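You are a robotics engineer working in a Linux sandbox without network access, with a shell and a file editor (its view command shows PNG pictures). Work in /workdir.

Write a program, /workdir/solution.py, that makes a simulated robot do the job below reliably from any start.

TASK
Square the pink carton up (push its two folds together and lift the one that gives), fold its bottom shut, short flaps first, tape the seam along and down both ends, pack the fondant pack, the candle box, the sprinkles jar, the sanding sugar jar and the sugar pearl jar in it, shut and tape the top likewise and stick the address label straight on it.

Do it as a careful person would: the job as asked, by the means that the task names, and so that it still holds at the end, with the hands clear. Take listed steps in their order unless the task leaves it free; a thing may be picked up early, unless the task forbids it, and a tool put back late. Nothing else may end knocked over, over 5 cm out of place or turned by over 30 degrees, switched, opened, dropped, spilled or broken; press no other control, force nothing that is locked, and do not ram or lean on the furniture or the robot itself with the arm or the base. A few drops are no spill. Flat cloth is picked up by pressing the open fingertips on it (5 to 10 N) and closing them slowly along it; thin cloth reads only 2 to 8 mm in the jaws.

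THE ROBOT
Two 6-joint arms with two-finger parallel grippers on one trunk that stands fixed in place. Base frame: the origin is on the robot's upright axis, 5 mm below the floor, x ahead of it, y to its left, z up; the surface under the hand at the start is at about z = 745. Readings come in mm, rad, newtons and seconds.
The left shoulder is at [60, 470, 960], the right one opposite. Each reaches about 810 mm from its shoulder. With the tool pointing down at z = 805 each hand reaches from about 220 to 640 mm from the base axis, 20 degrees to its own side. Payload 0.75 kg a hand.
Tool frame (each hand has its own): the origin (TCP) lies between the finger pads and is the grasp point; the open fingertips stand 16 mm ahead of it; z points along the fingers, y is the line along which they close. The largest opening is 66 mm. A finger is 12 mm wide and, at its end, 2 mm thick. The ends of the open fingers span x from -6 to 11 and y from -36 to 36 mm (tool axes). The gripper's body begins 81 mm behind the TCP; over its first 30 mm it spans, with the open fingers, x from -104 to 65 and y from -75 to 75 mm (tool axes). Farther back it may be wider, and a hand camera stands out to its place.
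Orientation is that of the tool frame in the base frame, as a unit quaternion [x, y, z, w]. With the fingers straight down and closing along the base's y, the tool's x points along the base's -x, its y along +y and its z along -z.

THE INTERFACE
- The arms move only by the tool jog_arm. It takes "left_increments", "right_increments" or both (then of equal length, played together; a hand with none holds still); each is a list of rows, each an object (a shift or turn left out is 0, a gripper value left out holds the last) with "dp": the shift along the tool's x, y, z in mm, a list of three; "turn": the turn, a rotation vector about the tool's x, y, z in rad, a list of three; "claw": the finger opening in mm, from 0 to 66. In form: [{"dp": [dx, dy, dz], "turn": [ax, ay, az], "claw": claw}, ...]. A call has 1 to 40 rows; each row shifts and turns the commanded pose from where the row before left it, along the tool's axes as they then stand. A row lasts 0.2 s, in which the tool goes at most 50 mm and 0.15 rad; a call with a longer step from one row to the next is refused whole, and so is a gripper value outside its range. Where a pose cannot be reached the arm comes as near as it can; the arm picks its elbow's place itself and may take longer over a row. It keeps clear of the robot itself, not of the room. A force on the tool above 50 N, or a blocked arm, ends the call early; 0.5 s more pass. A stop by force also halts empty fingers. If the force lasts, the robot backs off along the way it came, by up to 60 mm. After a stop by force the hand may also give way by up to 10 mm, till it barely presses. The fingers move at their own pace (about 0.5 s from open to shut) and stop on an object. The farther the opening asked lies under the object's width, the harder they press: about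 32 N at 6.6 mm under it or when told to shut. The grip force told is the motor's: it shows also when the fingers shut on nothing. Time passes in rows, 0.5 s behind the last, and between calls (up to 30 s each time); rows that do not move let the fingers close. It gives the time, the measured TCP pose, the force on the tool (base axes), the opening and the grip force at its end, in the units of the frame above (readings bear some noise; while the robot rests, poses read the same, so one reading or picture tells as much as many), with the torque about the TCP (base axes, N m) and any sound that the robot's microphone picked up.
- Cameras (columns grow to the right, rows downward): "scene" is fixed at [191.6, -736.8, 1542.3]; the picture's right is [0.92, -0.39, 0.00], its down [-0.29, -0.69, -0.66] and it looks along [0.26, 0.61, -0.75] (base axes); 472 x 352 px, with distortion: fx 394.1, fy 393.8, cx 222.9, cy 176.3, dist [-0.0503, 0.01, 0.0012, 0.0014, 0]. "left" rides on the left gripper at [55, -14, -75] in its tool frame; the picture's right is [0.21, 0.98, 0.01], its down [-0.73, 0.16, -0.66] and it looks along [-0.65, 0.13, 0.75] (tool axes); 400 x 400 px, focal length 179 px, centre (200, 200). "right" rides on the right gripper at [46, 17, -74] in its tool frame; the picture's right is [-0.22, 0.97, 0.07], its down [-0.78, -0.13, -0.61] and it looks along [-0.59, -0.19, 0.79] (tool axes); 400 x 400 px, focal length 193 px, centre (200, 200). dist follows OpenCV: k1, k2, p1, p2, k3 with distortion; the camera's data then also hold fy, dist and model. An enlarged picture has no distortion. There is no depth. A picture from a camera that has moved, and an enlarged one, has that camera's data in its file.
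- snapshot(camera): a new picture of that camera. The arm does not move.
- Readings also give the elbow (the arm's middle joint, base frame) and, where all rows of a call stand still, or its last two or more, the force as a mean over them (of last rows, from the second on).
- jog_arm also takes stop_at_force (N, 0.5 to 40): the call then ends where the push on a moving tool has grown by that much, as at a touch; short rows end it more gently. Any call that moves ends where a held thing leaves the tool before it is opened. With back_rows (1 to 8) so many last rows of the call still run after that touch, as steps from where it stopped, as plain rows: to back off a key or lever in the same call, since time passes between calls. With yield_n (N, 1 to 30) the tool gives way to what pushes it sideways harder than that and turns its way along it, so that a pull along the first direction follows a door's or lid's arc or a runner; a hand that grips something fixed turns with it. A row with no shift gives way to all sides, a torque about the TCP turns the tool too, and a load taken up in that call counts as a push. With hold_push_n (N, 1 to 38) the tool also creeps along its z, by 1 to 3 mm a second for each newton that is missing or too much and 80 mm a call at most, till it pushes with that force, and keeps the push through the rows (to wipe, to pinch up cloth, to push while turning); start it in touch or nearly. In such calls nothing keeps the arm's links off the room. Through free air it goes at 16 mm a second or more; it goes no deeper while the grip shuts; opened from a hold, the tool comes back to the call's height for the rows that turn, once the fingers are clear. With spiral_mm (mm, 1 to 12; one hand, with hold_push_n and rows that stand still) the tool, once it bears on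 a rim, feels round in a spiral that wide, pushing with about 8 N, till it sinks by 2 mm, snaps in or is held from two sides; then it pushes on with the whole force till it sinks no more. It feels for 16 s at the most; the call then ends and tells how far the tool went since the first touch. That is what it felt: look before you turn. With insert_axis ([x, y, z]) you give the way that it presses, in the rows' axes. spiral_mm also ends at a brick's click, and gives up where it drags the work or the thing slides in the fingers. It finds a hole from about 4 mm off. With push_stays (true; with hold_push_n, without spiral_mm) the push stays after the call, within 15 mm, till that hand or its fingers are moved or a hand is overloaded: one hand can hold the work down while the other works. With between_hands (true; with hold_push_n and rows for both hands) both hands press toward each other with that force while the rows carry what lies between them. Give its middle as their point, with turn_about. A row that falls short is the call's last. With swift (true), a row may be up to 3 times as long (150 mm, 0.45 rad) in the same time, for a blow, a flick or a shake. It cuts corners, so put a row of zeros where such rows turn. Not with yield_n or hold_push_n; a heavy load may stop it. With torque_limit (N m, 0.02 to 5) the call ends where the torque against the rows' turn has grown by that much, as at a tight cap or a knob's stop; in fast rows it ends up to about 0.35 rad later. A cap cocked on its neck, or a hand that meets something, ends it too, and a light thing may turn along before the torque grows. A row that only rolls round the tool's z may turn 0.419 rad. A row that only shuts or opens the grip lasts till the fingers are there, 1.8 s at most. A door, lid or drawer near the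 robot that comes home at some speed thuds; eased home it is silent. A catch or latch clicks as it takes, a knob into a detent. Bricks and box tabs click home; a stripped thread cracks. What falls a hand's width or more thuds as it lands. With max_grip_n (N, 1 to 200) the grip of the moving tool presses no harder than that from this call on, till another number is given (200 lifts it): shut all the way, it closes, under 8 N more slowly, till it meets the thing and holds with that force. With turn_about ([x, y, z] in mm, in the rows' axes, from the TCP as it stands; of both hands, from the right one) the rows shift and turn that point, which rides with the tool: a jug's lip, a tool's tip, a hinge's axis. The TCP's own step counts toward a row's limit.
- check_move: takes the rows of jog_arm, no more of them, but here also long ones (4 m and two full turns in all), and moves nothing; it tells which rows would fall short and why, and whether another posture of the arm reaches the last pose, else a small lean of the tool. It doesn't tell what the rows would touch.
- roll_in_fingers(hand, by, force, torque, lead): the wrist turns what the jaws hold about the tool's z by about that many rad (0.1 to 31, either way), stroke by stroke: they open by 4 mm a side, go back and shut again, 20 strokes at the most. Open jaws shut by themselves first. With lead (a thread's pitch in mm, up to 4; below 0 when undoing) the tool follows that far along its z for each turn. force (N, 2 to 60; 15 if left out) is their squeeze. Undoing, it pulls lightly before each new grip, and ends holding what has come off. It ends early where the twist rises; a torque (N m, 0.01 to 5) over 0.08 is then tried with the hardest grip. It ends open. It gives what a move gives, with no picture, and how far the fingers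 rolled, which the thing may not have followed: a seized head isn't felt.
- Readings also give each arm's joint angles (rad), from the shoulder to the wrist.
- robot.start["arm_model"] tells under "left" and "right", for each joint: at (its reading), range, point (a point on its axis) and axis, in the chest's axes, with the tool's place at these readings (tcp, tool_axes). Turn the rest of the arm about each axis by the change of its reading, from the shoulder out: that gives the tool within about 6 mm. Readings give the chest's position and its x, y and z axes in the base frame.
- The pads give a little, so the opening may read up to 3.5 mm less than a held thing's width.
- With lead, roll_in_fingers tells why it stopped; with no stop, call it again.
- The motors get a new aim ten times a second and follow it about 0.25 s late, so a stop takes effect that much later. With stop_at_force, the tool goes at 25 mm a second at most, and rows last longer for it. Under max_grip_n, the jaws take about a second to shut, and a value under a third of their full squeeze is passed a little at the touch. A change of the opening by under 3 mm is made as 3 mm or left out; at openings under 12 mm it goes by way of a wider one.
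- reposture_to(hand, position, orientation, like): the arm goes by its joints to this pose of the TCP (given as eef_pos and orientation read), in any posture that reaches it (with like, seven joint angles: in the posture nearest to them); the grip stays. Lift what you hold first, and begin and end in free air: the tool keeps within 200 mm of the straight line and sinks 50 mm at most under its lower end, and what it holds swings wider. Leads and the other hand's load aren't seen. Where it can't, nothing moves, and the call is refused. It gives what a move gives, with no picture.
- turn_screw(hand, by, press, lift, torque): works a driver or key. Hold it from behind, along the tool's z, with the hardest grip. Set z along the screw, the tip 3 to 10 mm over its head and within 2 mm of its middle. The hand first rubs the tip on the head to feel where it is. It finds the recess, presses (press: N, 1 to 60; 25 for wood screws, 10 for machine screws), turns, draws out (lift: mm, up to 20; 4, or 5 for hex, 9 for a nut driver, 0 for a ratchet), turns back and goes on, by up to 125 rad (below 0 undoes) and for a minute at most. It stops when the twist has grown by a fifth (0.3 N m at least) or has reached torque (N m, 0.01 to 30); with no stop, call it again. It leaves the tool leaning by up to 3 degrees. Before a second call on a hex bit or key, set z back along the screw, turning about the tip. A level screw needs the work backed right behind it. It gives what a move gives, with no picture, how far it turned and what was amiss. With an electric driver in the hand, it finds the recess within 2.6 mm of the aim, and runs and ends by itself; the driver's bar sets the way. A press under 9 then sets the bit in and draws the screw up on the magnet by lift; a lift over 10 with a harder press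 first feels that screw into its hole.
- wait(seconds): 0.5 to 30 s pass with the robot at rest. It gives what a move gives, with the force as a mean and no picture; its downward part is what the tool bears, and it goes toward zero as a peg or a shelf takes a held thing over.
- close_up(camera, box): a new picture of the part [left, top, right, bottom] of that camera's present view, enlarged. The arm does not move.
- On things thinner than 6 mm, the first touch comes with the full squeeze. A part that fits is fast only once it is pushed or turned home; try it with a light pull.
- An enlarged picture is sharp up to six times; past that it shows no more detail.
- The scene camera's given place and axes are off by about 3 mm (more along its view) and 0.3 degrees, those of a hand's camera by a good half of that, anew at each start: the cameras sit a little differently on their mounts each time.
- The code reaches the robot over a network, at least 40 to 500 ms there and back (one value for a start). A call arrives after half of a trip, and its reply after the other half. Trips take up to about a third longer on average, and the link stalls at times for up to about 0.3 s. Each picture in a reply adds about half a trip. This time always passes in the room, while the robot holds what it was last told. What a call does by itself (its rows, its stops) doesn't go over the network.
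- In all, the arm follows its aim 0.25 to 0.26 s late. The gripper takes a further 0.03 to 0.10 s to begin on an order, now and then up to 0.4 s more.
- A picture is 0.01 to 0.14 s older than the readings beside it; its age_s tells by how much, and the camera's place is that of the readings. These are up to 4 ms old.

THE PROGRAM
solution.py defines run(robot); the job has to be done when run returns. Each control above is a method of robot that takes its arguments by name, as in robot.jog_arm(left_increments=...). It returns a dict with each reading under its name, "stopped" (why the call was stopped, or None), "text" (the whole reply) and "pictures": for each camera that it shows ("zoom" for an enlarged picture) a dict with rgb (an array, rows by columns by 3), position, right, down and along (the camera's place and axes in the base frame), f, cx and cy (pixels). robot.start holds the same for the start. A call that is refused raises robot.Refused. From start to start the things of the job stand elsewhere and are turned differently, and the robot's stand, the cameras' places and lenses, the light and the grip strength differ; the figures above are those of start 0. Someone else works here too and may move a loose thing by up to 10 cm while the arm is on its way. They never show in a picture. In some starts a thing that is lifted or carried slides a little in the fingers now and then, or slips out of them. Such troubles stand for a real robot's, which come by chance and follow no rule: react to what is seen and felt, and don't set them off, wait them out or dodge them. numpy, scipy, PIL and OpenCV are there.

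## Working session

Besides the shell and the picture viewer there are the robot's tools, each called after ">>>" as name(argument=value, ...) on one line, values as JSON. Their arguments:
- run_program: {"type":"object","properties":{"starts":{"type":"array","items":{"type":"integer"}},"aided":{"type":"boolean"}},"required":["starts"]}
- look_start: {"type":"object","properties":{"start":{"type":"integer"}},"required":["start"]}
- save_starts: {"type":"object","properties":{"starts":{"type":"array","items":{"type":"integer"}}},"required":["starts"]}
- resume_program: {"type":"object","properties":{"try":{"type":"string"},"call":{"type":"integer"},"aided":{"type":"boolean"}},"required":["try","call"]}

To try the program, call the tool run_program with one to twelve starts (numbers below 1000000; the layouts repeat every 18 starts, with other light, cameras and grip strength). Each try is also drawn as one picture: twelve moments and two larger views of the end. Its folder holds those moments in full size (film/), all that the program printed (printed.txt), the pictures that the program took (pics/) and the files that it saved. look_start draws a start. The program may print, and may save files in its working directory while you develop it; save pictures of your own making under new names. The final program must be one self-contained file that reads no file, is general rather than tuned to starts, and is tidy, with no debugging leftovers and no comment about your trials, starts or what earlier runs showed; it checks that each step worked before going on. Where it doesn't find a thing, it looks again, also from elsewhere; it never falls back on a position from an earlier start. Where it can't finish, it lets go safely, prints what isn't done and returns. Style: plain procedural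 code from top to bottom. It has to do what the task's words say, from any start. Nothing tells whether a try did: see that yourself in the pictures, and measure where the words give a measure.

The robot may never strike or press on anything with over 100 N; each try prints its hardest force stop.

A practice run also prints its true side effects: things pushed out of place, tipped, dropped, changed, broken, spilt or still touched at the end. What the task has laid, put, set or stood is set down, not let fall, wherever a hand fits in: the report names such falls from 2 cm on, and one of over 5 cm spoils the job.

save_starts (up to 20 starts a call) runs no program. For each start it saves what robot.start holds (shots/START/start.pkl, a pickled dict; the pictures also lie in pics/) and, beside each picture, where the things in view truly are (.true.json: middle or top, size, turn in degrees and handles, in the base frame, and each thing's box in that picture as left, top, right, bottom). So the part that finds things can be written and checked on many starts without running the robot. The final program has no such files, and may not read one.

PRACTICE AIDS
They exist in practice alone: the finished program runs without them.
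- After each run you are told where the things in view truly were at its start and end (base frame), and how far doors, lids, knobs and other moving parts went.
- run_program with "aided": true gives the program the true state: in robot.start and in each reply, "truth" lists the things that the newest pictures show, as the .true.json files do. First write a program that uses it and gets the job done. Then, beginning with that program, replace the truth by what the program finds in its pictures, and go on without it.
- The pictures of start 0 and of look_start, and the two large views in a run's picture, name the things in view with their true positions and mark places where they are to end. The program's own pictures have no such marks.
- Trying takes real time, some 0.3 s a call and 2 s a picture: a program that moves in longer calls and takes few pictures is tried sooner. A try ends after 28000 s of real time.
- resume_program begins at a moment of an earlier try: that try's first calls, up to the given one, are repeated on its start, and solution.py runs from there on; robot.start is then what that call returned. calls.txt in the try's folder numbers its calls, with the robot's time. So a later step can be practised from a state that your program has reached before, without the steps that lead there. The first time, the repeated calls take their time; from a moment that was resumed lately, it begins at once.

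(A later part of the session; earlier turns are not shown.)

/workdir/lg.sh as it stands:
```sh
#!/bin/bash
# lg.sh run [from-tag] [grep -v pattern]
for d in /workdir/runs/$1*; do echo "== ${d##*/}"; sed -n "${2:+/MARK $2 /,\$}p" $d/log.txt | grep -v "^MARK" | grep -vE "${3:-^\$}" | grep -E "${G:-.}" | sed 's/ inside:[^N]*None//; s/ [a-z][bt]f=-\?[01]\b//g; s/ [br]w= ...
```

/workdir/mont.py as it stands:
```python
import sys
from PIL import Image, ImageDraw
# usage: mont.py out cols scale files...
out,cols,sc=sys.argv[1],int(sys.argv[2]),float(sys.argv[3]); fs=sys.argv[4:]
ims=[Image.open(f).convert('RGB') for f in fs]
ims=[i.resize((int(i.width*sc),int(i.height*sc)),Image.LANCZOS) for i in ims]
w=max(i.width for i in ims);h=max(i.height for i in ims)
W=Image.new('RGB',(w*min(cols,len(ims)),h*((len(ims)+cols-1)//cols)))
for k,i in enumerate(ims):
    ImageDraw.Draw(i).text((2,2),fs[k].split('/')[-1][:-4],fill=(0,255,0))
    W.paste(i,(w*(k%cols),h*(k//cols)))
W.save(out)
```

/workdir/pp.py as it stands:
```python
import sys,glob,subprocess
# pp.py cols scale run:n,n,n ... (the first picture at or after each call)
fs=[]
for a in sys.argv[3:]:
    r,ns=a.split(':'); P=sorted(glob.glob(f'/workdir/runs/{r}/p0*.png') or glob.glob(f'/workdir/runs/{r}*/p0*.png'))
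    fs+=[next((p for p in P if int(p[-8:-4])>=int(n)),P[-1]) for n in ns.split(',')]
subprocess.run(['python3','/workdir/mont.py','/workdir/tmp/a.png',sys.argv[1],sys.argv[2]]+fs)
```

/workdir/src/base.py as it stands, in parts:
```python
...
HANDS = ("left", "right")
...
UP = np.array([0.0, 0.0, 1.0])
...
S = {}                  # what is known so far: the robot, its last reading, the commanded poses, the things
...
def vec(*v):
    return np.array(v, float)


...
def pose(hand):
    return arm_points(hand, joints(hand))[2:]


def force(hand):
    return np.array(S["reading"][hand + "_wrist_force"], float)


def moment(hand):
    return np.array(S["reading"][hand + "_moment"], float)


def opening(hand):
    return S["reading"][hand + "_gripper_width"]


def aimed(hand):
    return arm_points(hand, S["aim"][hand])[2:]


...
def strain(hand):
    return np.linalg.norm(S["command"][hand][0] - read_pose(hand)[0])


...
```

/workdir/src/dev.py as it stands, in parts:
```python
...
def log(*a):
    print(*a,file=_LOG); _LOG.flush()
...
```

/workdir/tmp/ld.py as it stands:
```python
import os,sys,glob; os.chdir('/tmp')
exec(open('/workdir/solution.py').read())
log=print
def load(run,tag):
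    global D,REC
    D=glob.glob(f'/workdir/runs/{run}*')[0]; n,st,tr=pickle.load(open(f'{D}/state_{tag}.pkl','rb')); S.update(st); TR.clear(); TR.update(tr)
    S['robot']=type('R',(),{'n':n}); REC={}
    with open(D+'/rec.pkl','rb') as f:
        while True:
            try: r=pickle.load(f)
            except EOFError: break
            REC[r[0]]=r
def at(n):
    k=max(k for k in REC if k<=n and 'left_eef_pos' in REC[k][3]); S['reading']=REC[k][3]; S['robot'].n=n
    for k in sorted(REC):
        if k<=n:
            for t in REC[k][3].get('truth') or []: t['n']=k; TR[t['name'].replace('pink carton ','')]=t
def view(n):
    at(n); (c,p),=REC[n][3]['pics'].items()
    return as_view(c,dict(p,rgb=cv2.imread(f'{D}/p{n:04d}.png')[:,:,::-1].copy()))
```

```bash
cd /workdir; sed -i 's/^for d in/[ -n "$M" ] \&\& MK="^MARK" || MK="^MARK \\(survey\\|square\\|stood\\|.shut\\|.tape\\|flip\\|splay\\|pack\\)"\nfor d in/; s/; grep "^MARK" /; grep "$MK" /' lg.sh; cat > sum.sh <<'E'
G="END|EXC|RETRY|stopped|thud|tape \[.*0\.|label at|reach|refused" W=250 /workdir/lg.sh $1
E
sh sum.sh 135; grep -h feeder runs/135*/log.txt | tr '\n' ' '
```

```text
== 135_start10
 [397] heard: thud | stopped in row 5 (left hand): the held thing left the tool; the commanded pose is now the measured one
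 [642] left hand out of reach, approached as far as the arm can: row 3 (row 3: the arm would meet the robot's body; short by 14.0 mm and 0.035 rad)
label at [0 0] [71 112] -2.68377685546875
END ok
survey=37 square=115 stood=128 bshut=171 btape=261 flip=279 splay=338 pack=579 tshut=630 ttape=712 
== 135_start21
 [94] stopped in row 7 (right hand): the force on the tool passed its limit at 50 N (the readings are from after the stop); the commanded pose is now the measured one
 [108] stopped in row 8 (right hand): the force on the tool passed its limit at 65 N (the readings are from after the stop); the commanded pose is now the measured one
 [121] stopped in row 4 (right hand): the force on the tool passed its limit at 61 N (the readings are from after the stop); the commanded pose is now the measured one
 [135] stopped in row 6 (right hand): the force on the tool passed its limit at 62 N (the readings are from after the stop); the commanded pose is now the measured one
 [148] stopped in row 4 (right hand): the force on the tool passed its limit at 58 N (the readings are from after the stop); the commanded pose is now the measured one
 [161] stopped in row 4 (right hand): the force on the tool passed its limit at 70 N (the readings are from after the stop); the commanded pose is now the measured one
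 [174] stopped in row 3 (right hand): the force on the tool passed its limit at 70 N (the readings are from after the stop); the commanded pose is now the measured one
 [187] stopped in row 4 (right hand): the force on the tool passed its limit at 67 N (the readings are from after the stop); the commanded pose is now the measured one
 [200] stopped in row 4 (right hand): the force on the tool passed its limit at 64 N (the readings are from after the stop); the commanded pose is now the measured one
 [284] stopped in row 6 (right hand): the force on the tool passed its limit at 51 N (the readings are from after the stop); the commanded pose is now the measured one
RETRY shut_end Stopped('a hand was stopped in row 6 (right hand): the force on the tool passed its limit at 51 N (the readings are from after the stop); the commanded pose is now the measured one')
 [713] stopped in row 17 (left hand): the arm was blocked; the commanded pose is now the measured one
RETRY shut_end Stopped('a hand was stopped in row 17 (left hand): the arm was blocked; the commanded pose is now the measured one')
 [717] stopped in row 8 (left hand): the force on the tool passed its limit at 50 N (the readings are from after the stop); the commanded pose is now the measured one
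 [747] stopped in row 6 (left hand): the held thing left the tool; the commanded pose is now the measured one
 [750] stopped in row 11 (right hand): the force on the tool passed its limit at 60 N (the readings are from after the stop); the commanded pose is now the measured one
RETRY shut_end Stopped('a hand was stopped in row 11 (right hand): the force on the tool passed its limit at 60 N (the readings are from after the stop); the commanded pose is now the measured one')
END tshut Stopped('a hand was stopped in row 11 (right hand): the force on the tool passed its limit at 60 N (the readings are from after the stop); the commanded pose is now the measured one') [('shut_end', 1465), ('fold_right_flap', 1420), ('move',
survey=39 square=236 stood=250 bshut=328 btape=402 flip=419 splay=485 pack=683 
== 135_start22
 [404] left hand out of reach, approached as far as the arm can: row 4 (row 4: the arm would meet the other arm; short by 23.0 mm and 0.0 rad)
RETRY pack Stopped('a hand was out of reach')
 [645] stopped in row 9 (left hand): the held thing left the tool; the commanded pose is now the measured one
label at [4 21] [111 73] 1.7899105548858643
END ok
survey=37 square=114 stood=127 bshut=163 btape=275 flip=292 splay=359 pack=610 tshut=657 ttape=766 
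== 135_start24
tape [0.0, 0.0, 0.78, 1.0]
label at [6 29] [113 73] 1.3169124126434326
END ok
survey=37 square=77 stood=90 bshut=135 btape=355 flip=372 splay=431 pack=605 tshut=649 ttape=738 
== 135_start29
tape [1.0, 0.95, 1.0, 1.0]
label at [8 32] [74 111] 0.0
END ok
survey=37 square=114 stood=127 bshut=163 btape=263 flip=280 splay=346 pack=551 tshut=595 ttape=701 
== 135_start34
 [367] heard: thud | stopped in row 16 (right hand): the held thing left the tool; the commanded pose is now the measured one
 [534] stopped in row 3 (left hand): the held thing left the tool; the commanded pose is now the measured one
tape [1.0, 0.97, 1.0, 1.0]
label at [2 24] [112 74] 2.602562189102173
END ok
survey=37 square=107 stood=120 bshut=156 btape=259 flip=276 splay=327 pack=502 tshut=548 ttape=655 
== 135_start35
 [332] stopped in row 3 (right hand): the held thing left the tool; the commanded pose is now the measured one
 [340] left hand out of reach, approached as far as the arm can: row 4 (row 4: the arm would meet the other arm; short by 7.0 mm and 0.0 rad)
refused it found no way there; nothing moved
 [342] left hand out of reach, approached as far as the arm can: row 1 (row 1: the arm would meet the other arm; short by 24.0 mm and 0.052 rad)
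RETRY pack Stopped('a hand was out of reach')
refused it found no way there; nothing moved
refused it found no way there; nothing moved
 [344] left hand out of reach, approached as far as the arm can: row 3 (row 3: the arm would meet the other arm; short by 4.0 mm and 0.0 rad)
RETRY pack Failed('the blue jar could not be packed')
RETRY pack Failed('the blue jar could not be packed')
END pack Failed('the blue jar could not be packed') [('pack', 1243), ('pack_one', 1238)]
survey=37 square=101 stood=114 bshut=157 btape=235 flip=252 splay=311 
== 135_start5
label at [6 6] [75 112] 0.0
END ok
survey=37 square=114 stood=127 bshut=170 btape=253 flip=271 splay=330 pack=506 tshut=550 ttape=632 
feeder 0.0 feeder 0.0 feeder 0.0 feeder 0.0 feeder 0.0 feeder 0.0 
```

```bash
cd /workdir && cat src/survey.py; for r in 135_start21 131_start3; do head -8 runs/$r/log.txt | cut -c1-220 | grep -v restate; done; grep -h gauge runs/13[15]*/log.txt | tr '\n' ' '
```

```text
# ---------------------------------------------------------------- the first look round

TABLE = 745.0           # roughly, till it is measured
MIDDLE = (440, -220)
WORK_Y = -165           # where the carton stands while it is shut and packed
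# For each hand: the TCP's x, y and height, the spot on the table that it looks at, and its roll.
TOUR = ((((350, 130, 290), (400, 110), 0), ((300, -250, 270), MIDDLE, 0)),
        (((450, 200, 250), (540, 120), 90), ((280, -100, 170), MIDDLE, 30)),
        (((300, 270, 250), (370, 220), -60), ((300, -350, 170), MIDDLE, -30)),
        (((400, 50, 250), (520, 20), -30), ((250, -300, 270), MIDDLE, -150)),
        (((500, 100, 270), MIDDLE, -120), ((500, -450, 170), MIDDLE, -60)),
        (((450, 100, 270), MIDDLE, -30), ((450, -500, 280), (520, -500), -60)),
        (((500, 100, 270), MIDDLE, 60), ((400, -420, 250), (520, -520), 30)),
        (((250, -150, 270), MIDDLE, -120), ((380, -620, 260), (480, -600), 60)),
        (((250, 100, 270), MIDDLE, 150), ((250, -450, 270), MIDDLE, 120)),
        (((250, 0, 170), MIDDLE, 30), ((250, -500, 270), MIDDLE, 180)),
        (((250, 100, 270), MIDDLE, -90), ((300, -450, 270), MIDDLE, -150)))


def look_round():
    S["mount"] = {camera: np.zeros(6) for camera in HANDS + ("scene",)}
    views = [as_view(camera, picture) for camera, picture in S["robot"].start["pictures"].items()]
    for stop in TOUR:
        travel(**{hand: onto(hand, looking(vec(*p) + TABLE * UP, vec(*spot, TABLE), roll))
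                  for hand, (p, spot, roll) in zip(HANDS, stop)})
        views += [snap(hand) for hand in HANDS]
    return views + [snap("scene")]


def plan_grid(height, step=4.0):
    """Points on a level plane over the part of the table that the hands reach."""
    x, y = np.meshgrid(np.arange(120, 820, step), np.arange(-850, 520, step), indexing="ij")
    return np.dstack([x, y, np.full_like(x, height)])


def flat_faces(x, y, yaw, table):
    """The flat carton as it is seen from above, its middle at x, y."""
    a, b = heading(yaw), heading(yaw + 90)
    parts = [(-186, -35, -47, 47, 5, 10.5), (-35, 186, -50, 50, 10.5, 10)]
    for s in (1, -1):
        parts += [(-183, -35, 47 * s, 125.5 * s, 5, 10), (-35, 183, 50 * s, 127 * s, 11, 11.5)]
    return np.array([[vec(x, y, table + h) + s * a + t * b for s, t, h in ((s0, t0, h0), (s1, t0, h1), (s1, t1, h1), (s0, t1, h0))]
                     for s0, s1, t0, t1, h0, h1 in parts])


def spot_flat_carton(view):
    """The middle and the turn of the pink oblong on the table, give or take a half turn."""
    grid = plan_grid(TABLE + 8)
    pixels = project(view, grid)
    tint = sample(view["tint"], pixels)
    tint = tint[(np.abs(tint[..., 0] - 0.35) < 0.2) & (sample(view["light"], pixels) > 100)]
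    S["pink"] = {"scene": np.median(tint[np.argsort(tint @ (0.5, 1))[-2500:]], 0)}
    score, best = np.nan_to_num(sample(pink(view), pixels) - 0.5), []
    x, y = np.meshgrid(*[4.0 * np.arange(-57, 58)] * 2, indexing="ij")
    for yaw in range(-180, 0, 3):
        a = heading(yaw)
        oblong = (np.abs(x * a[0] + y * a[1]) < 185) & (np.abs(y * a[0] - x * a[1]) < 125)
        total = cv2.filter2D(score, -1, oblong.astype(np.float32) / oblong.sum(), borderType=cv2.BORDER_CONSTANT)
        best.append((total.max(), *grid.reshape(-1, 3)[total.argmax(), :2], yaw))
    return max(best)


def calibrate(views):
    """Find the flat carton, the table's height, and how far the joints and the cameras are off their readings."""
    score, x, y, yaw = spot_flat_carton(views[-1])
    inner = vec(x, y, TABLE) + 0.5 * (rims(flat_faces(x, y, yaw, TABLE)).reshape(1, -1, 3) - (x, y, TABLE))
    for hand in HANDS:
        S["pink"][hand] = np.nanmedian(np.hstack([sample(np.where(view["light"][..., None] > 100, view["tint"], np.nan), project(view, inner))
                                                  for view in views if view["camera"] == hand])[0], 0)
    maps = [pink(view) for view in views]

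    def scene(numbers):
        S["offset"], S["base"] = dict(zip(HANDS, numbers[4:16].reshape(2, 6))), dict(zip(HANDS, numbers[16:22].reshape(2, 3)))
        S["mount"] = dict(zip(HANDS + ("scene",), numbers[22:].reshape(3, 6)))
        faces = flat_faces(*numbers[:4])
        return [(placed(view), faces) for view in views]

    spread = np.r_[15, 15, 4, 10, np.tile(np.radians([1.2, 1, 1, 3, 3, 4]), 2), np.tile([8, 2.5, 3], 2),
                   np.repeat([1.8, 0.003, 1.8, 0.003, 3, 0.005], 3)]
    numbers = fit(scene, np.r_[x, y, yaw, TABLE, np.zeros(36)], spread, maps, (30, 20, 12, 8, 5))[0]
    slit = np.array([[s * heading(numbers[2]) + t * heading(numbers[2] + 90) for s in np.arange(-48, -21)] for t in (-110, -90, -70, 70, 90, 110)])
    depth = []
    for s in (1, -1):
        lines = np.vstack([sample(np.where(blackish(view), np.nan, view["light"]), project(view, vec(*numbers[:2], numbers[3] + 10) + s * slit)) for view, _ in scene(numbers)])
        depth.append(np.nanmean(np.median(lines, 1) - lines.min(1)))
    yaw += 180 * (depth[1] > depth[0])
    numbers, doubt, agree = fit(scene, np.r_[x, y, yaw, TABLE, np.zeros(36)], spread, maps, (30, 20, 12, 8, 5, 4, 3, 2))
    S["table"] = numbers[3]
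    S["dbg"] = score, depth, doubt, agree
    return [view for view, _ in scene(numbers)], numbers[:3]
gauge [-2.8  0.4  0.1]
MARK survey call 39 t 79.1 23:19:35
slide 31.0 15.0 [[422.0, -238.0, -60.0], [413.0, -299.0, -69.0], [405.0, -260.0, -79.0]]
slide 31.0 15.0 [[422.0, -238.0, -60.0], [413.0, -299.0, -69.0], [405.0, -260.0, -79.0]]
gauge [ 0.2 -0.4  0.2]
MARK survey call 37 t 64.9 22:28:53
slide 31.0 18.0 [[425.0, -239.0, -60.0], [415.0, -300.0, -69.0], [405.0, -260.0, -79.0]]
slide 31.0 18.0 [[425.0, -239.0, -60.0], [415.0, -300.0, -69.0], [405.0, -260.0, -79.0]]
[41] seen fondant pack [299.  42.  69.] err [-0.  -0.4 -0.5] sc 0.77 [0.1 0.1] box 0.89 0.00
[42] seen fondant pack [299.  42.  70.] err [-0.4 -0.5 -0.3] sc 0.78 [0.1 0.1] box 0.98 0.00
gauge [-2.1  1.5  0.9] gauge [0.4 0.4 2. ] gauge [-2.7 -0.4  0.2] gauge [-2.6 -1.  -1.2] gauge [ 1.9 -0.9  0.8] gauge [ 0.2 -0.4  0.2] gauge [-6.5  2.7 -3.5] gauge [ 0.2  0.3 -3.6] gauge [0.6 0.5 2.3] gauge [-2.8  0.4  0.1] gauge [ 0.6  0.  -0.9] gauge [-1.5 -0.1 -0.9] gauge [-3.  -0.1  1.2] gauge [ 0.3  0.9 -1.9] gauge [-4.7  2.9  0. ] gauge [-6.5  2.6 -3.6] 
```

```bash
cd /workdir && cat src/open.py; W=170 ./lg.sh 135_start21 survey "restate|slide|seen|stopped" | sed 's/ .[bt]f=-*[0-9]//g' | sed -n '2,24p'
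```

```text
# ---------------------------------------------------------------- squaring the carton up

def flat_block(x, y, yaw, margin):
    return block((x, y, S["table"]), spin(UP, yaw), (370 + 2 * margin, 251 + 2 * margin, 200))


def at_left_fold(flat, s, z, pitch=50, ahead=0, down=0):
    """The left fingertips at s along the carton, counted from the middle of its lower long wall."""
    a = heading(flat[2])
    R = aim(slant(a, pitch), x=np.cross(a, UP))
    return way(vec(*flat[:2], S["table"] + z) + (s - 75) * a - TIP * R[:, 2], R, 0, ahead * a - down * UP)


def at_right_fold(flat, s, z, pitch=81, back=0, down=0, finger=-1):
    """The right hand's leading fingertip at s along the carton; `finger` tells which fingertip bears the push."""
    a = heading(flat[2])
    R, push = aim(slant(-a, pitch), x=np.cross(a, UP)), -back * a - down * UP
    return way(vec(*flat[:2], S["table"] + z) + (s - 75) * a - R @ vec(0, -34, TIP), R, 66,
               np.r_[push, np.cross(R @ vec(0, finger * 0.034, 0.016), push)])


def fold_zones(flat):
    """The room that the hands need at the two folds."""
    Q, middle = spin(UP, flat[2]), vec(*flat[:2], S["table"])
    return [block(middle + Q @ vec(-260, 0, 50), Q, (170, 76, 100)), block(middle + Q @ vec(-290, 70, 110), Q, (100, 110, 100)),
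            block(middle + Q @ vec(200, 0, 50), Q, (60, 50, 100))]


def slide_path(goal, bulge):
    change = np.r_[goal[:2] - S["flat"][:2], wrap(goal[2] - S["flat"][2])]
    return [S["flat"] + t * change + np.sin(np.pi * t) * np.r_[bulge, 0] for t in np.linspace(0, 1, 9)]


def best_slide(goals):
    """Of the places for the flat carton the one with most room, and the way to it."""
    fixed = np.vstack([footprint(S["things"][name]) for name in ("gun", "handle", "roller", "label")])
    goods, ways = [footprint(S["things"][name]) for name in GRIP_FORCE], []
    for goal in goals:
        if reaches("left", at_left_fold(goal, -130, 120), at_left_fold(goal, -100, 0), at_left_fold(goal, -100, 0, 41)):
            for bulge in vec((0, 0), (0, -50), (-50, 0), (50, 0), (0, 50), (-40, -40), (0, -100)):
                path = slide_path(goal, bulge)
                zones = [flat_block(*place, 0) for place in path[2:]] + fold_zones(goal)
                room = min(gaps(fixed, zones).min(), gaps(np.vstack([footprint(zone) for zone in zones[:7]]), [S["things"]["leaflet"]]).min())
                merit = (4 * min(room, 15) - 10 * sum(gaps(ring, zones).min() < 5 for ring in goods) - 0.05 * np.linalg.norm(bulge)
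                         - 0.3 * max(4 * abs(path[-1][2] - path[0][2]) - np.linalg.norm(np.diff(path, axis=0)[:, :2], axis=1).sum(), 0) ** 0.9
                         - np.abs(goal - (S["work"][0] + 10, -270, -85)) @ (0.2, 0.05, 0.3))
                ways.append((merit, room, path))
    log('slide', *[np.round(v) for v in max(ways, key=lambda w: w[0])[:2]], np.array(max(ways, key=lambda w: w[0])[2][::4]).round().tolist())
    return max(ways, key=lambda w: w[0])[2]


def slide(path, press, friction, claw, speed):
    """Draw the flat carton along a path, with the right hand's fingertips pressed on it."""
    def on_carton(x, y, yaw):
        return way(vec(x, y, S["table"] + 11 + TIP) + claw / 2 * heading(yaw), aim(-UP, x=heading(yaw)), claw, -9 * UP)

    ways = [on_carton(*place) for place in path + [path[-1] + (0, 0, np.clip(path[-1][2] - path[0][2], -2, 2))]]
    drags = [friction * step / (np.linalg.norm(step) + 0.5) for step in np.gradient([point["p"] for point in ways], axis=0)]
    pulls = [pushing(point, press * (drag - UP)) for point, drag in zip(ways, drags[:1] + drags)]
    travel(right=[onto("right", raised(ways[0], 110), *ways), raised(ways[0], 20)])
    move(right=[raised(ways[0], 0), ways[0]], speed=50)
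    rep('press', 'right')
    press_on("right", pulls if speed < 100 else pulls[:1] + pulls[3::3], speed=speed, turn=speed / 900, hold_push_n=press - 3)
    rep('slid', 'right')
    move(right=[way(aimed("right")[0] + up * UP) for up in (0, 0, 110)], speed=70)
    restate("right")
    stand_back(["right"])
    S["flat"] = path[-1]


def lay_out():
    """Slide the flat carton to where both hands reach its folds, and take the goods out of the way.

    Where the fingertips skid on the carton, a brisker stroke takes it along."""
    goal = best_slide(lattice((S["work"][0] - 30, S["work"][0] + 30, 4), (-320, -160, 9), (-103, -79, 4)))[-1]
    stand = [block(S["work"] + 30 * heading(S["yaw"]), spin(UP, S["yaw"]), (440, 230, 200)), block(S["work"], np.eye(3), (290, 290, 200), True)]

    def amiss():
        return max(np.linalg.norm(S["flat"][:2] - goal[:2]) / 14, abs(wrap(S["flat"][2] - goal[2])) / 6)

    skids = 0
    for attempt in range(12):
        path, S["carton blocks"] = best_slide([goal]), [dict(flat_block(*S["flat"], 0), size=vec(370, 251, 24))]
        clear([flat_block(*place, 3) for place in path[2:]] + fold_zones(goal) + stand)
        planned = S["flat"]
        see_flat_carton()
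        before = amiss()
        if before < max(1, 0.2 * attempt):
            S["carton blocks"] = []
            return
        if np.linalg.norm(S["flat"] - planned) < 15:
            manner = ((15, 0.75, 0, 130), (14, 0.75, 55, 130))[skids % 2] if skids else (12, 0.45, 66, 45)
            slide([place + (S["flat"] - planned) * (1 - k / 8) for k, place in enumerate(path)], *manner)
            see_flat_carton()
            skids += amiss() > 0.7 * before
    raise Failed("the flat carton could not be slid into reach")


def square_up(corner, height):
    """Push the two folds together, lift the one that gives, and bend it well over so that it stays square.

    The carton stands open by `corner` degrees at first; a flat one's edge is met `height` over the table."""
    flat = S["flat"]

    def fold(angle, push=0, pitch=81, down=0, s=0, z=0):
        c, h = 150 * heading(angle)[:2]
        line = push * unit((220 + c, h))
        return at_right_fold(flat, 110 + c + s, h + z - 1, pitch, line[0], line[1] + down, 1 if down else -1)

    def stop(pitch, push=7):
        return at_left_fold(flat, -110, 1, pitch, push, 3)

    travel(left=[onto("left", at_left_fold(flat, -130, 120)), at_left_fold(flat, -130, 20)],
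           right=[onto("right", fold(corner, s=30, z=120 - corner)), fold(corner, s=30, z=17)])
    move(left=[at_left_fold(flat, -118, 12), at_left_fold(flat, -116, 1, 50, 0, 2), at_left_fold(flat, -116, 1, 50, 2, 2)], speed=30)
    if corner:
        move(right=[fold(corner, s=20, z=-4), fold(corner, 3)], speed=30)
    else:
        corner = lift_fold(height)
    move(left=[stop(pitch) for pitch in (48, 47, 45, 42, 41)], right=[fold(angle, 6) for angle in np.linspace(corner, 100, 5)], speed=50)
    rep('100'); peek(vec(*flat[:2], 800), 240)
    move(right=fold(100, 3, 90, 16, 0, -3), speed=60)
    move(left=[at_left_fold(flat, -112, 3, 41), at_left_fold(flat, -122, 25, 42), at_left_fold(flat, -145, 100, 42), at_left_fold(flat, -230, 190, 45)], speed=80)
    move(right=[fold(angle, 0, 90, 14, angle - 100, -3) for angle in (110, 120, 133, 133)], speed=40)
    rep('135'); peek(vec(*flat[:2], 800), 240)
    S["robot"].wait(seconds=2)
    move(right=[fold(angle, 0, 90, 0, 33) for angle in (133, 120, 105, 90)] + [fold(90, 0, 90, 0, 55, 50)], speed=50)
    stand_back()


def lift_fold(height):
    """Squeeze the flat carton ever harder while its right fold is raised, till it gives. Gives how far it is open then."""
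    flat = S["flat"]
    for s in (280, 274, 268):
        travel(right=at_right_fold(flat, s, height), speed=30)
    move(right=at_right_fold(flat, 254, height, 81, 2), speed=30)
    log('at', (pose('right')[0] + pose('right')[1] @ vec(0, -34, TIP))[2] - S['table'])
    for push, tilt in ((5, 1.5), (6, 4), (8, 7), (10, 10), (12, 13), (15, 16), (18, 19)):
        c, h = heading(tilt)[:2]
        move(left=[at_left_fold(flat, -116, 1, 50, min(push, 9), 3)] * 2, right=[at_right_fold(flat, 370 * c - 115, 370 * h + height - 6.5, 81, push * c, push * h)] * 2, speed=40)
        p, R = pose("right")
        span = np.linalg.norm(p + R @ vec(0, -34, TIP) - vec(*flat[:2], S["table"] + 3) + 190 * heading(flat[2]))
        if span < 361:
            break
    log('push', push, round(span)); peek(vec(*flat[:2], 780), 240)
    return max(40, 2.5 * tilt)


def open_carton():
    corner = 0
    for height in (7.8, 5.8, 9.3, 7.8, 4.5):
        if not corner:
            lay_out()
        try:
            square_up(corner, height)
        except Stopped:
            retreat()
        x, y, yaw = S["flat"]
        for corner, back in ((90, 40), (60, 70), (30, 75)):
            S["lying"], found = match_carton(lying_faces, np.r_[(x, y) - back * heading(yaw)[:2], yaw, corner], (12, 12, 5, 12))
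            if found:
                break
        corner = S["lying"][3] if found and S["lying"][3] > 12 else 0
        if abs(corner - 90) < 14:
            return
        if corner:
            S["flat"] = S["lying"][:3] + 75 * heading(S["lying"][2])
        else:
            see_flat_carton()
    raise Failed("the carton could not be squared up")


def stand_on_end():
    S["lying"], found = match_carton(lying_faces, S["lying"], (12, 12, 5, 12))
    if found:
        tip_up(*S["lying"])
    if "height" not in S:
        raise Failed("the squared carton is not to be seen")
    see_carton()


def tip_up(x, y, yaw, corner):
    """Take the squared carton by the upper one of its near flaps and tip it up onto its far ones."""
    a, b = heading(yaw), heading(yaw + 90)
    edge, grip = vec(x, y, S["table"] + 3) + 125.5 * b, 151.5 * UP + (150 * heading(corner)[0] - 20) * a - 242.5 * b
    draw = (S["work"] - (15, 65, 0) - edge - 76 * b) * (1, 1, 0)
    ways = [way(edge + spin(a, -t) @ grip + draw * t / 90 + 0.08 * min(t, 70, 4 * (90 - t)) * UP, spin(a, -max(t, 28)) @ aim(b, x=a)) for t in range(0, 91, 10)]
    before = way(ways[0]["p"] - 50 * ways[0]["R"][:, 2], ways[0]["R"], 50)
    travel(right=[onto("right", raised(before, 60), before, *ways), before])
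    move(right=[ways[0], way(claw=0), way()], speed=60)
    S.update(height=175.5, standing=np.r_[(edge + 76 * b + draw)[:2], yaw], folds=np.zeros(4))
    move(right=ways + [way()], speed=80)
    rep('tipped', 'right'); peek(S["work"] + 90 * UP, 260)
    move(right=[way(claw=40), way(), raised(ways[-1], 70)], speed=80)
    stand_back(["right"])
[47] grip fondant pack | l p[292 44 764] e[-2 1 -3] F[0 -2 3] w47.7
shift fondant pack left 36 [420 268.9 768.4]
[50] put | l p[420 270 769] e[0 2 1] F[0 0 2] w47.7
[59] grip blue jar | l p[398 22 796] e[0 4 -6] F[-5 8 1] w44.1
shift blue jar left 37 [248.9 195.6 803.4]
[62] put | l p[249 193 803] e[1 -2 0] F[3 0 3] w44.1
[67] carton [421 -239 -60] err [-0.3 -0.3 0.4] 2 in 0.91 out 0.00 [76 59 65]
[69] press | r p[439 -265 764] e[2 2 1] F[-6 -4 17] w66.0
[70] slid | r p[414 -293 764] e[4 -1 2] F[12 -6 8] w65.3
[76] carton [405 -245 -68] err [-0.1 -0 0.2] 2 in 0.92 out 0.00 [77 61 65]
[79] carton [405 -245 -68] err [-0.1 -0 0.2] 2 in 0.92 out 0.00 [77 61 65]
[81] press | r p[418 -276 764] e[0 -1 1] F[3 1 18] w66.0
[82] slid | r p[402 -281 764] e[-8 11 2] F[6 1 2] w66.0
[88] carton [399 -254 -66] err [-0.4 -0 0.3] 2 in 0.92 out 0.00 [77 59 63]
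[91] carton [399 -254 -66] err [-0.4 -0 0.3] 2 in 0.92 out 0.00 [77 59 63]
[93] press | r p[408 -278 764] e[-2 0 1] F[-4 -1 23] w53.6
[95] slid | r p[415 -326 765] e[0 -3 0] F[-3 -3 9] w52.1
[102] carton [418 -298 -94] err [0.2 0.4 0.3] 2 in 0.92 out 0.00 [78 72 77]
[105] carton [418 -298 -94] err [0.2 0.4 0.3] 2 in 0.92 out 0.00 [78 73 77]
[107] press | r p[416 -299 764] e[-1 -1 1] F[-1 -3 22] w0.0
[109] slid | r p[362 -275 764] e[0 0 0] F[0 0 7] w0.3
[115] carton [369 -275 -90] err [0.1 -0.1 0.4] 2 in 0.93 out 0.00 [78 67 53]
[118] carton [369 -275 -90] err [0.1 -0.1 0.4] 2 in 0.93 out 0.00 [78 67 53]
```

```bash
cd /workdir && for r in runs/13[15]*; do echo -n "${r##*/}: "; sed -n '1,/MARK square/p' $r/log.txt | grep -c "\] slid"; done | tr '\n' ' '; echo; cat > tmp/t.py <<'E'
import pickle,glob,numpy as np
np.set_printoptions(precision=1,suppress=True,linewidth=200)
for d in sorted(glob.glob('/workdir/runs/13[15]*')):
    n,st,tr=pickle.load(open(d+'/state_survey.pkl','rb')); F={'left':[],'right':[]}
    with open(d+'/rec.pkl','rb') as f:
        while True:
            r=pickle.load(f)
            if r[0]>n: break
            for h in F:
                if h+'_wrist_force' in r[3]: F[h].append(np.linalg.norm(r[3][h+'_wrist_force']))
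    import re
    L=open(d+'/log.txt').read(); hold=re.findall(r'\] hold .*F\[([^]]*)\].*F\[([^]]*)\]',L)
    print(d[14:],np.degrees(st['offset']['right']),np.degrees(st['offset']['left']),*[round(np.median(F[h])) for h in F],[(a.split()[2],b.split()[2]) for a,b in hold][:2])
E
python3 tmp/t.py;  W=170 ./lg.sh 135_start21 stood "restate|slide|seen|stopped" | sed 's/ .[t]f=-*[0-9]//g' | grep -B6 -m1 RETRY | cut -c1-120;  W=170 ./lg.sh 135_start21 pack "restate|slide|seen|stopped" | sed 's/ .[b]f=-*[0-9]*//g' | grep -A1 -B9 -m1 RETRY| cut -c1-120
```

```text
131_start1: 1 131_start10: 1 131_start15: 2 131_start16: 1 131_start2: 22 131_start3: 2 131_start5: 2 131_start8: 1 135_start10: 1 135_start21: 11 135_start22: 1 135_start24: 1 135_start29: 1 135_start34: 1 135_start35: 1 135_start5: 1 
131_start1 [ 1.  -0.2 -0.  -2.9 -0.2 -3.7] [-0.1  0.6  0.1 -0.6  3.3 -3.2] 8 7 [('15', '22'), ('17', '19')]
131_start10 [-0.2 -0.2 -0.6  1.3  2.3 -1.1] [ 0.8  0.2 -0.1 -3.   0.6  3.7] 8 5 [('14', '21')]
131_start15 [ 0.3 -0.3  0.5 -1.2  0.3  1.2] [ 0.9  0.6 -0.5 -1.6 -2.3  1. ] 7 6 [('15', '19'), ('15', '17')]
131_start16 [-0.7 -0.3  0.3  1.9 -3.5 -3.3] [-0.1  0.5  0.1  1.3  2.5 -0.5] 8 7 [('17', '26')]
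131_start2 [ 0.4 -0.5 -0.1 -1.2 -0.9  3.6] [-1.4  0.1 -0.1  3.8 -1.1 -3.6] 9 8 [('14', '18'), ('14', '19')]
131_start3 [ 0.2 -0.3  1.  -0.7 -2.8  1.6] [ 0.7  0.5 -0.9 -2.4  1.8 -2.4] 8 7 [('15', '23')]
131_start5 [-0.  -0.   0.1  1.   1.5  0.7] [-0.5  0.6  0.   1.9  0.8 -3.5] 9 7 [('17', '19')]
131_start8 [ 0.6  0.2  0.1 -1.4 -1.   1.8] [-0.8  0.2  0.2  2.2 -2.7  0.7] 8 6 [('15', '18'), ('15', '18')]
135_start10 [-0.2 -0.2 -0.6  1.3  2.3 -1.1] [ 0.8  0.2 -0.1 -3.   0.6  3.6] 9 6 [('16', '20'), ('12', '20')]
135_start21 [ 0.3 -0.4  1.  -0.7 -2.7  1.6] [ 0.5  0.5 -0.9 -2.4  1.8 -2.3] 8 7 [('13', '21')]
135_start22 [-0.5 -0.  -0.8  1.8 -0.6 -0.3] [-0.8 -0.1  0.5  2.   0.3 -1.1] 9 7 [('17', '24'), ('12', '18')]
135_start24 [-0.7  0.  -0.7  2.4  2.9  5.5] [-0.8  0.1 -0.   2.2  0.6 -3.5] 9 7 [('18', '22'), ('15', '16')]
135_start29 [-0.8 -0.1  0.1  2.4 -0.9  3.3] [-0.2 -0.  -0.4  0.7 -0.1  1.2] 8 7 [('15', '21'), ('15', '17')]
135_start34 [-0.6 -0.3  0.4  1.9 -3.5 -3.2] [-0.4  0.7  0.1  1.3  2.5 -0.9] 8 6 [('14', '23'), ('15', '19')]
135_start35 [-0.1 -0.2 -0.   1.   1.8 -0.6] [ 0.8  0.4  0.2 -3.   2.5  0.8] 9 7 [('16', '20')]
135_start5 [-0.  -0.   0.1  1.   1.5  0.7] [-0.5  0.6  0.   1.9  0.8 -3.5] 9 7 [('15', '22'), ('14', '20')]
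```

```bash
cd /workdir && sed -n '/MARK stood/,/RETRY/p' runs/135_start21/log.txt | tail -9 | sed 's/ .tf=-*[0-9]*//g; s/  */ /g' | cut -c1-130;  sed -n '/MARK blue/,/RETRY/p' runs/135_start21/log.txt | grep -v "restate\|carton \[" | tail -15 | sed 's/ .bf=-*[0-9]*//g; s/ .w=[0-9]*//g; s/  */ /g' | cut -c1-130; python3 pp.py 4 0.8 135_start21:$(ls runs/135_start21/p0*.png | sed 's/.*p0//; s/.png//' | awk '($1>279&&$1<286)||($1>707&&$1<715){printf "%s%d",s,$1; s=","}')
```

```text
[275] TRUE bbf=1 fbf=-1 lbf=-1 rbf=153 bw=91 lw=89 rw=89 carton:[ 399 -246 862] y-16 t90
 tips l[-111. 15. 57.] F[-4. 5. 1.] r[117. -4. -40.] F[12. 12. 2.]
[277] TRUE bbf=1 fbf=-1 lbf=-1 rbf=145 bw=91 lw=89 rw=89 carton:[ 398 -246 862] y-16 t90
MARK far call 277 t 492.8 23:27:13
 tips l[-84. -18. 14.] F[-6. -6. 24.] r[120. -10. -41.] F[10. 6. 1.]
[281] TRUE bbf=1 fbf=-6 lbf=69 rbf=145 bw=95 lw=85 rw=85 carton:[ 400 -264 862] y-10 t90
MARK fork call 281 t 504.2 23:27:32
 [284] stopped in row 6 (right hand): the force on the tool passed its limit at 51 N (the readings are from after the stop); the c
RETRY shut_end Stopped('a hand was stopped in row 6 (right hand): the force on the tool passed its limit at 51 N (the readings are
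[675] seen white jar [324. 18. -90.] err [ 0.8 -0.3 0. ] sc 0.77 [0.1 0.1] jar 0.90 0.00
[678] grip white jar t=1289.7 | r p[321 17 800] e[-2 -1 -3] F[ 0 -2 3] M[-2 2 0] w44.2
[681] put t=1299.1 | r p[ 354 -194 810] e[1 0 0] F[0 0 2] M[ 0 1 -1] w44.2
MARK white call 682 t 1302.0 23:42:41
MARK pack call 683 t 1304.8 23:42:43
[687] TRUE btf=-56 ftf=-49 ltf=-48 rtf=-51 carton:[ 402 -285 788] y165 t90
[695] TRUE btf=-56 ftf=-50 ltf=-48 rtf=-51 carton:[ 405 -247 788] y163 t90
[702] TRUE btf=-6 ftf=-10 ltf=-48 rtf=-51 carton:[ 405 -248 788] y163 t90
 tips l[-111. 16. 49.] F[ 4. -5. -0.] r[ 65. -15. -14.] F[-6. -5. 20.]
[706] TRUE btf=-7 ftf=-10 ltf=104 rtf=0 carton:[ 401 -248 788] y161 t90
 tips l[-112. 16. 49.] F[-4. 2. -0.] r[116. -1. -14.] F[-0. -3. 23.]
[709] TRUE btf=-7 ftf=-10 ltf=105 rtf=-0 carton:[ 401 -248 788] y161 t90
MARK far call 709 t 1360.7 23:43:43
 [713] stopped in row 17 (left hand): the arm was blocked; the commanded pose is now the measured one
RETRY shut_end Stopped('a hand was stopped in row 17 (left hand): the arm was blocked; the commanded pose is now the measured one'
```

View /workdir/tmp/a.png

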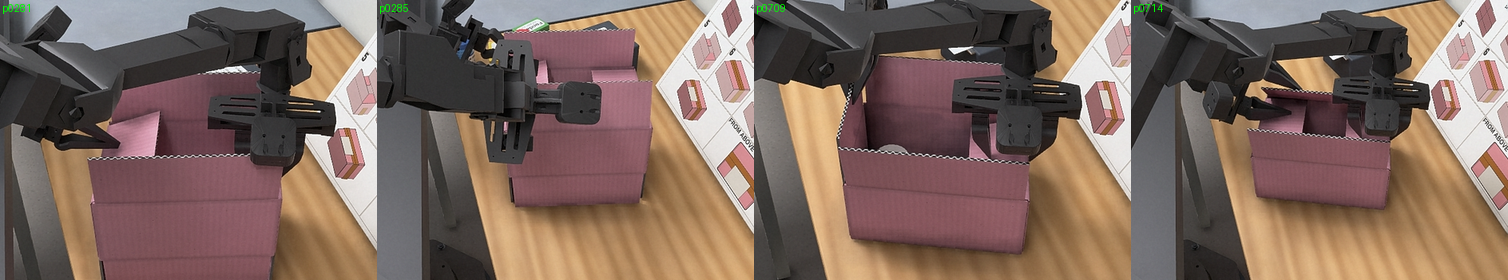

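```bash
cd /workdir && cat > tmp/tr.py <<'E'
import sys
exec(open('/workdir/tmp/ld.py').read())
run,tag,a0,b0=sys.argv[1:5]; load(run,tag); C,a,m=S['box']; B=np.array([a,m,UP])
for n in range(int(a0),int(b0)+1):
    if 'left_eef_pos' not in REC[n][3]: continue
    at(n); S.update(REC[n+1][4])
    print(n,*[f"{h[0]}{(B@(pose(h)[0]+pose(h)[1]@vec(0,(opening(h)/2+1)*(-1 if h=='left' else 1),16)-C)).round()} e{(B@(pose(h)[0]-aimed(h)[0])).round()} F{(B@force(h)).round()} s{strain(h):.0f} w{opening(h):.0f}" for h in HANDS])
E
f(){ python3 -W ignore tmp/tr.py "$@" | sed 's/\.\([] ]\)/\1/g; s/\[ */[/g; s/  */ /g'; }; f 135_start21 far 710 713; f 135_start21 far 746 750; f 135_start24 far 628 635;  sed -n '/^\[745/,$p' runs/135_start21/log.txt | grep TRUE | head -3 | cut -c1-120; grep -h -A2 "MARK far" runs/13[15]*/log.txt | grep tips | sed 's/ r\[.*//; s/\.//g; s/  */ /g; s/ tips//' | tr '\n' ';'
```

```text
710 l[-80 51 94] e[0 0 0] F[14 -11 -0] s25 w40 r[125 -9 -15] e[-1 -1 9] F[-1 -3 23] s18 w48
711 l[-133 30 53] e[0 0 0] F[1 -2 3] s12 w66 r[125 -9 -15] e[-1 -1 9] F[-2 -1 23] s18 w48
712 l[-45 13 -8] e[9 9 -5] F[-7 13 17] s16 w65 r[125 -9 -15] e[-1 -1 9] F[-1 -3 22] s18 w48
713 l[-50 23 1] e[0 0 0] F[-4 4 1] s0 w47 r[126 -10 -15] e[0 0 0] F[-2 -3 -1] s0 w48
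747 l[-57 32 -2] e[0 0 0] F[-2 1 1] s0 w41 r[132 -1 36] e[0 0 0] F[-7 -7 -2] s0 w60
748 l[-57 32 -2] e[7 2 2] F[4 -4 5] s18 w41 r[136 2 94] e[9 2 7] F[1 1 -4] s14 w60
749 l[-57 32 -2] e[7 2 2] F[3 -4 5] s18 w41 r[-54 -112 60] e[0 0 0] F[0 0 4] s9 w66
750 l[-57 32 -2] e[0 0 0] F[-2 3 1] s0 w41 r[-59 -33 39] e[0 0 0] F[-0 -3 1] s0 w66
628 l[-109 18 47] e[0 3 -5] F[-3 4 -0] s23 w2 r[123 -1 -5] e[-3 -1 -2] F[-1 -0 6] s3 w56
629 l[-109 19 47] e[1 4 -4] F[-2 4 -0] s23 w2 r[116 -2 -20] e[-2 -2 4] F[8 6 15] s10 w50
631 l[-87 54 90] e[0 0 0] F[13 -11 0] s25 w41 r[116 -2 -20] e[-2 -2 4] F[8 5 14] s10 w50
632 l[-144 43 57] e[0 0 0] F[1 -2 3] s8 w66 r[116 -2 -20] e[-2 -2 4] F[7 5 14] s10 w50
633 l[-52 19 -8] e[10 6 -4] F[-6 12 16] s19 w65 r[116 -2 -20] e[-2 -2 3] F[6 5 15] s10 w50
634 l[-57 38 1] e[7 8 5] F[-14 22 17] s23 w42 r[120 -6 -19] e[3 -6 4] F[5 -1 12] s14 w49
 l[-56 20 -6] F[ 3 -4 17]; l[-55 37 2] F[-10 13 16]; l[-59 12 -5] F[ 0 -2 17]; l[-58 15 -5] F[-5 8 18]; l[-57 38 1] F[-14 19 18]; l[-55 17 -4] F[ 1 -1 18]; l[-59 11 23] F[-1 0 28]; l[-55 42 2] F[-16 22 19]; l[-78 -8 15] F[-5 -5 25]; l[-56 16 -3] F[ 2 -2 19]; l[-68 21 -2] F[-3 5 14]; l[-72 16 -2] F[-2 2 12]; l[-58 12 -3] F[ 0 -1 20]; l[-55 37 6] F[-15 22 21]; l[-62 8 -3] F[ 1 -6 17]; l[-55 38 -10] F[-3 15 10]; l[-84 -18 14] F[-6 -6 24]; l[-57 10 31] F[-4 5 31]; l[-59 37 6] F[-23 26 24]; l[-58 15 -5] F[ 1 -3 16]; l[-52 43 -1] F[-9 18 18]; l[-62 11 -3] F[-3 1 21]; l[-57 38 1] F[-14 22 17]; l[-59 15 -5] F[ 2 -2 18]; l[-52 40 -2] F[-7 12 12]; l[-61 12 -2] F[ 1 -2 18]; l[-55 36 -1] F[-9 14 16]; l[-78 -6 12] F[-5 -4 23]; l[-57 15 -4] F[-1 -2 19]; l[-62 31 -2] F[-4 10 14];
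```

```bash
cd /workdir && cat > tmp/t.py <<'E'
exec(open('/workdir/tmp/ld.py').read())
for run in ('135_start21','135_start24','135_start22','131_start2','131_start8','135_start34'):
    load(run,'fork'); C,a,m=S['box']; n0=S['robot'].n
    for n in ((712,713,745,746,747) if '21' in run else (n0-2,n0-1)):
        if 'left_eef_pos' not in REC[n][3]: continue
        at(n); R=pose('left')[1]; y=R[:,1]
        print(run,n,'roll',round(np.degrees(np.arctan2(y@np.cross(R[:,2],m),y@m))),'Mz %.2f'%(moment('left')@R[:,2]),opening('left'),S['reading']['left_grip_force'],S['reading']['time'])
E
python3 -W ignore tmp/t.py; sed -n '/^\[73/,$p' runs/135_start21/log.txt | grep "TRUE\|tips" | sed 's/ .bf=-*[0-9]*//g; s/ .w=[0-9]*//g; s/  */ /g' | tail -6 | cut -c1-120;  python3 pp.py 4 1.1 135_start21:714,746,751
```

```text
135_start21 712 roll -2 Mz -0.39 64.7 0.1 1372.1
135_start21 713 roll 76 Mz -0.26 47.2 20.1 1376.6
135_start21 745 roll 87 Mz -0.86 43.9 6.1 1447.1
135_start21 747 roll 90 Mz -0.07 41.0 0.2 1450.0
135_start24 633 roll -2 Mz -0.26 65.1 0.0 956.4
135_start24 634 roll 89 Mz -0.37 41.7 6.0 960.4
135_start22 640 roll -2 Mz -0.40 65.2 0.1 1371.1
135_start22 641 roll 89 Mz -0.42 43.0 5.1 1375.6
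131_start2 808 roll -2 Mz -0.27 64.9 0.0 1325.2
131_start2 809 roll 89 Mz -0.42 42.2 5.8 1329.3
131_start8 595 roll -2 Mz -0.43 65.1 0.0 1121.5
131_start8 596 roll 88 Mz -0.52 44.8 6.9 1125.7
135_start34 531 roll -2 Mz -0.27 64.7 0.0 964.1
135_start34 532 roll 89 Mz -0.36 42.9 3.0 968.8
 tips l[-111. 15. 47.] F[ 15. -11. -2.] r[118. 3. -14.] F[ 3. 1. 21.]
[741] TRUE btf=-6 ftf=-11 ltf=105 rtf=55 carton:[ 399 -237 788] y163 t90
 tips l[-59. 37. 6.] F[-23. 26. 24.] r[119. 2. -15.] F[-2. -3. 19.]
[746] TRUE btf=40 ftf=-11 ltf=105 rtf=88 carton:[ 399 -237 788] y163 t90
[751] TRUE btf=51 ftf=52 ltf=88 rtf=90 carton:[ 397 -241 788] y162 t90
[758] TRUE btf=4 ftf=8 ltf=78 rtf=65 carton:[ 397 -241 788] y162 t90
```

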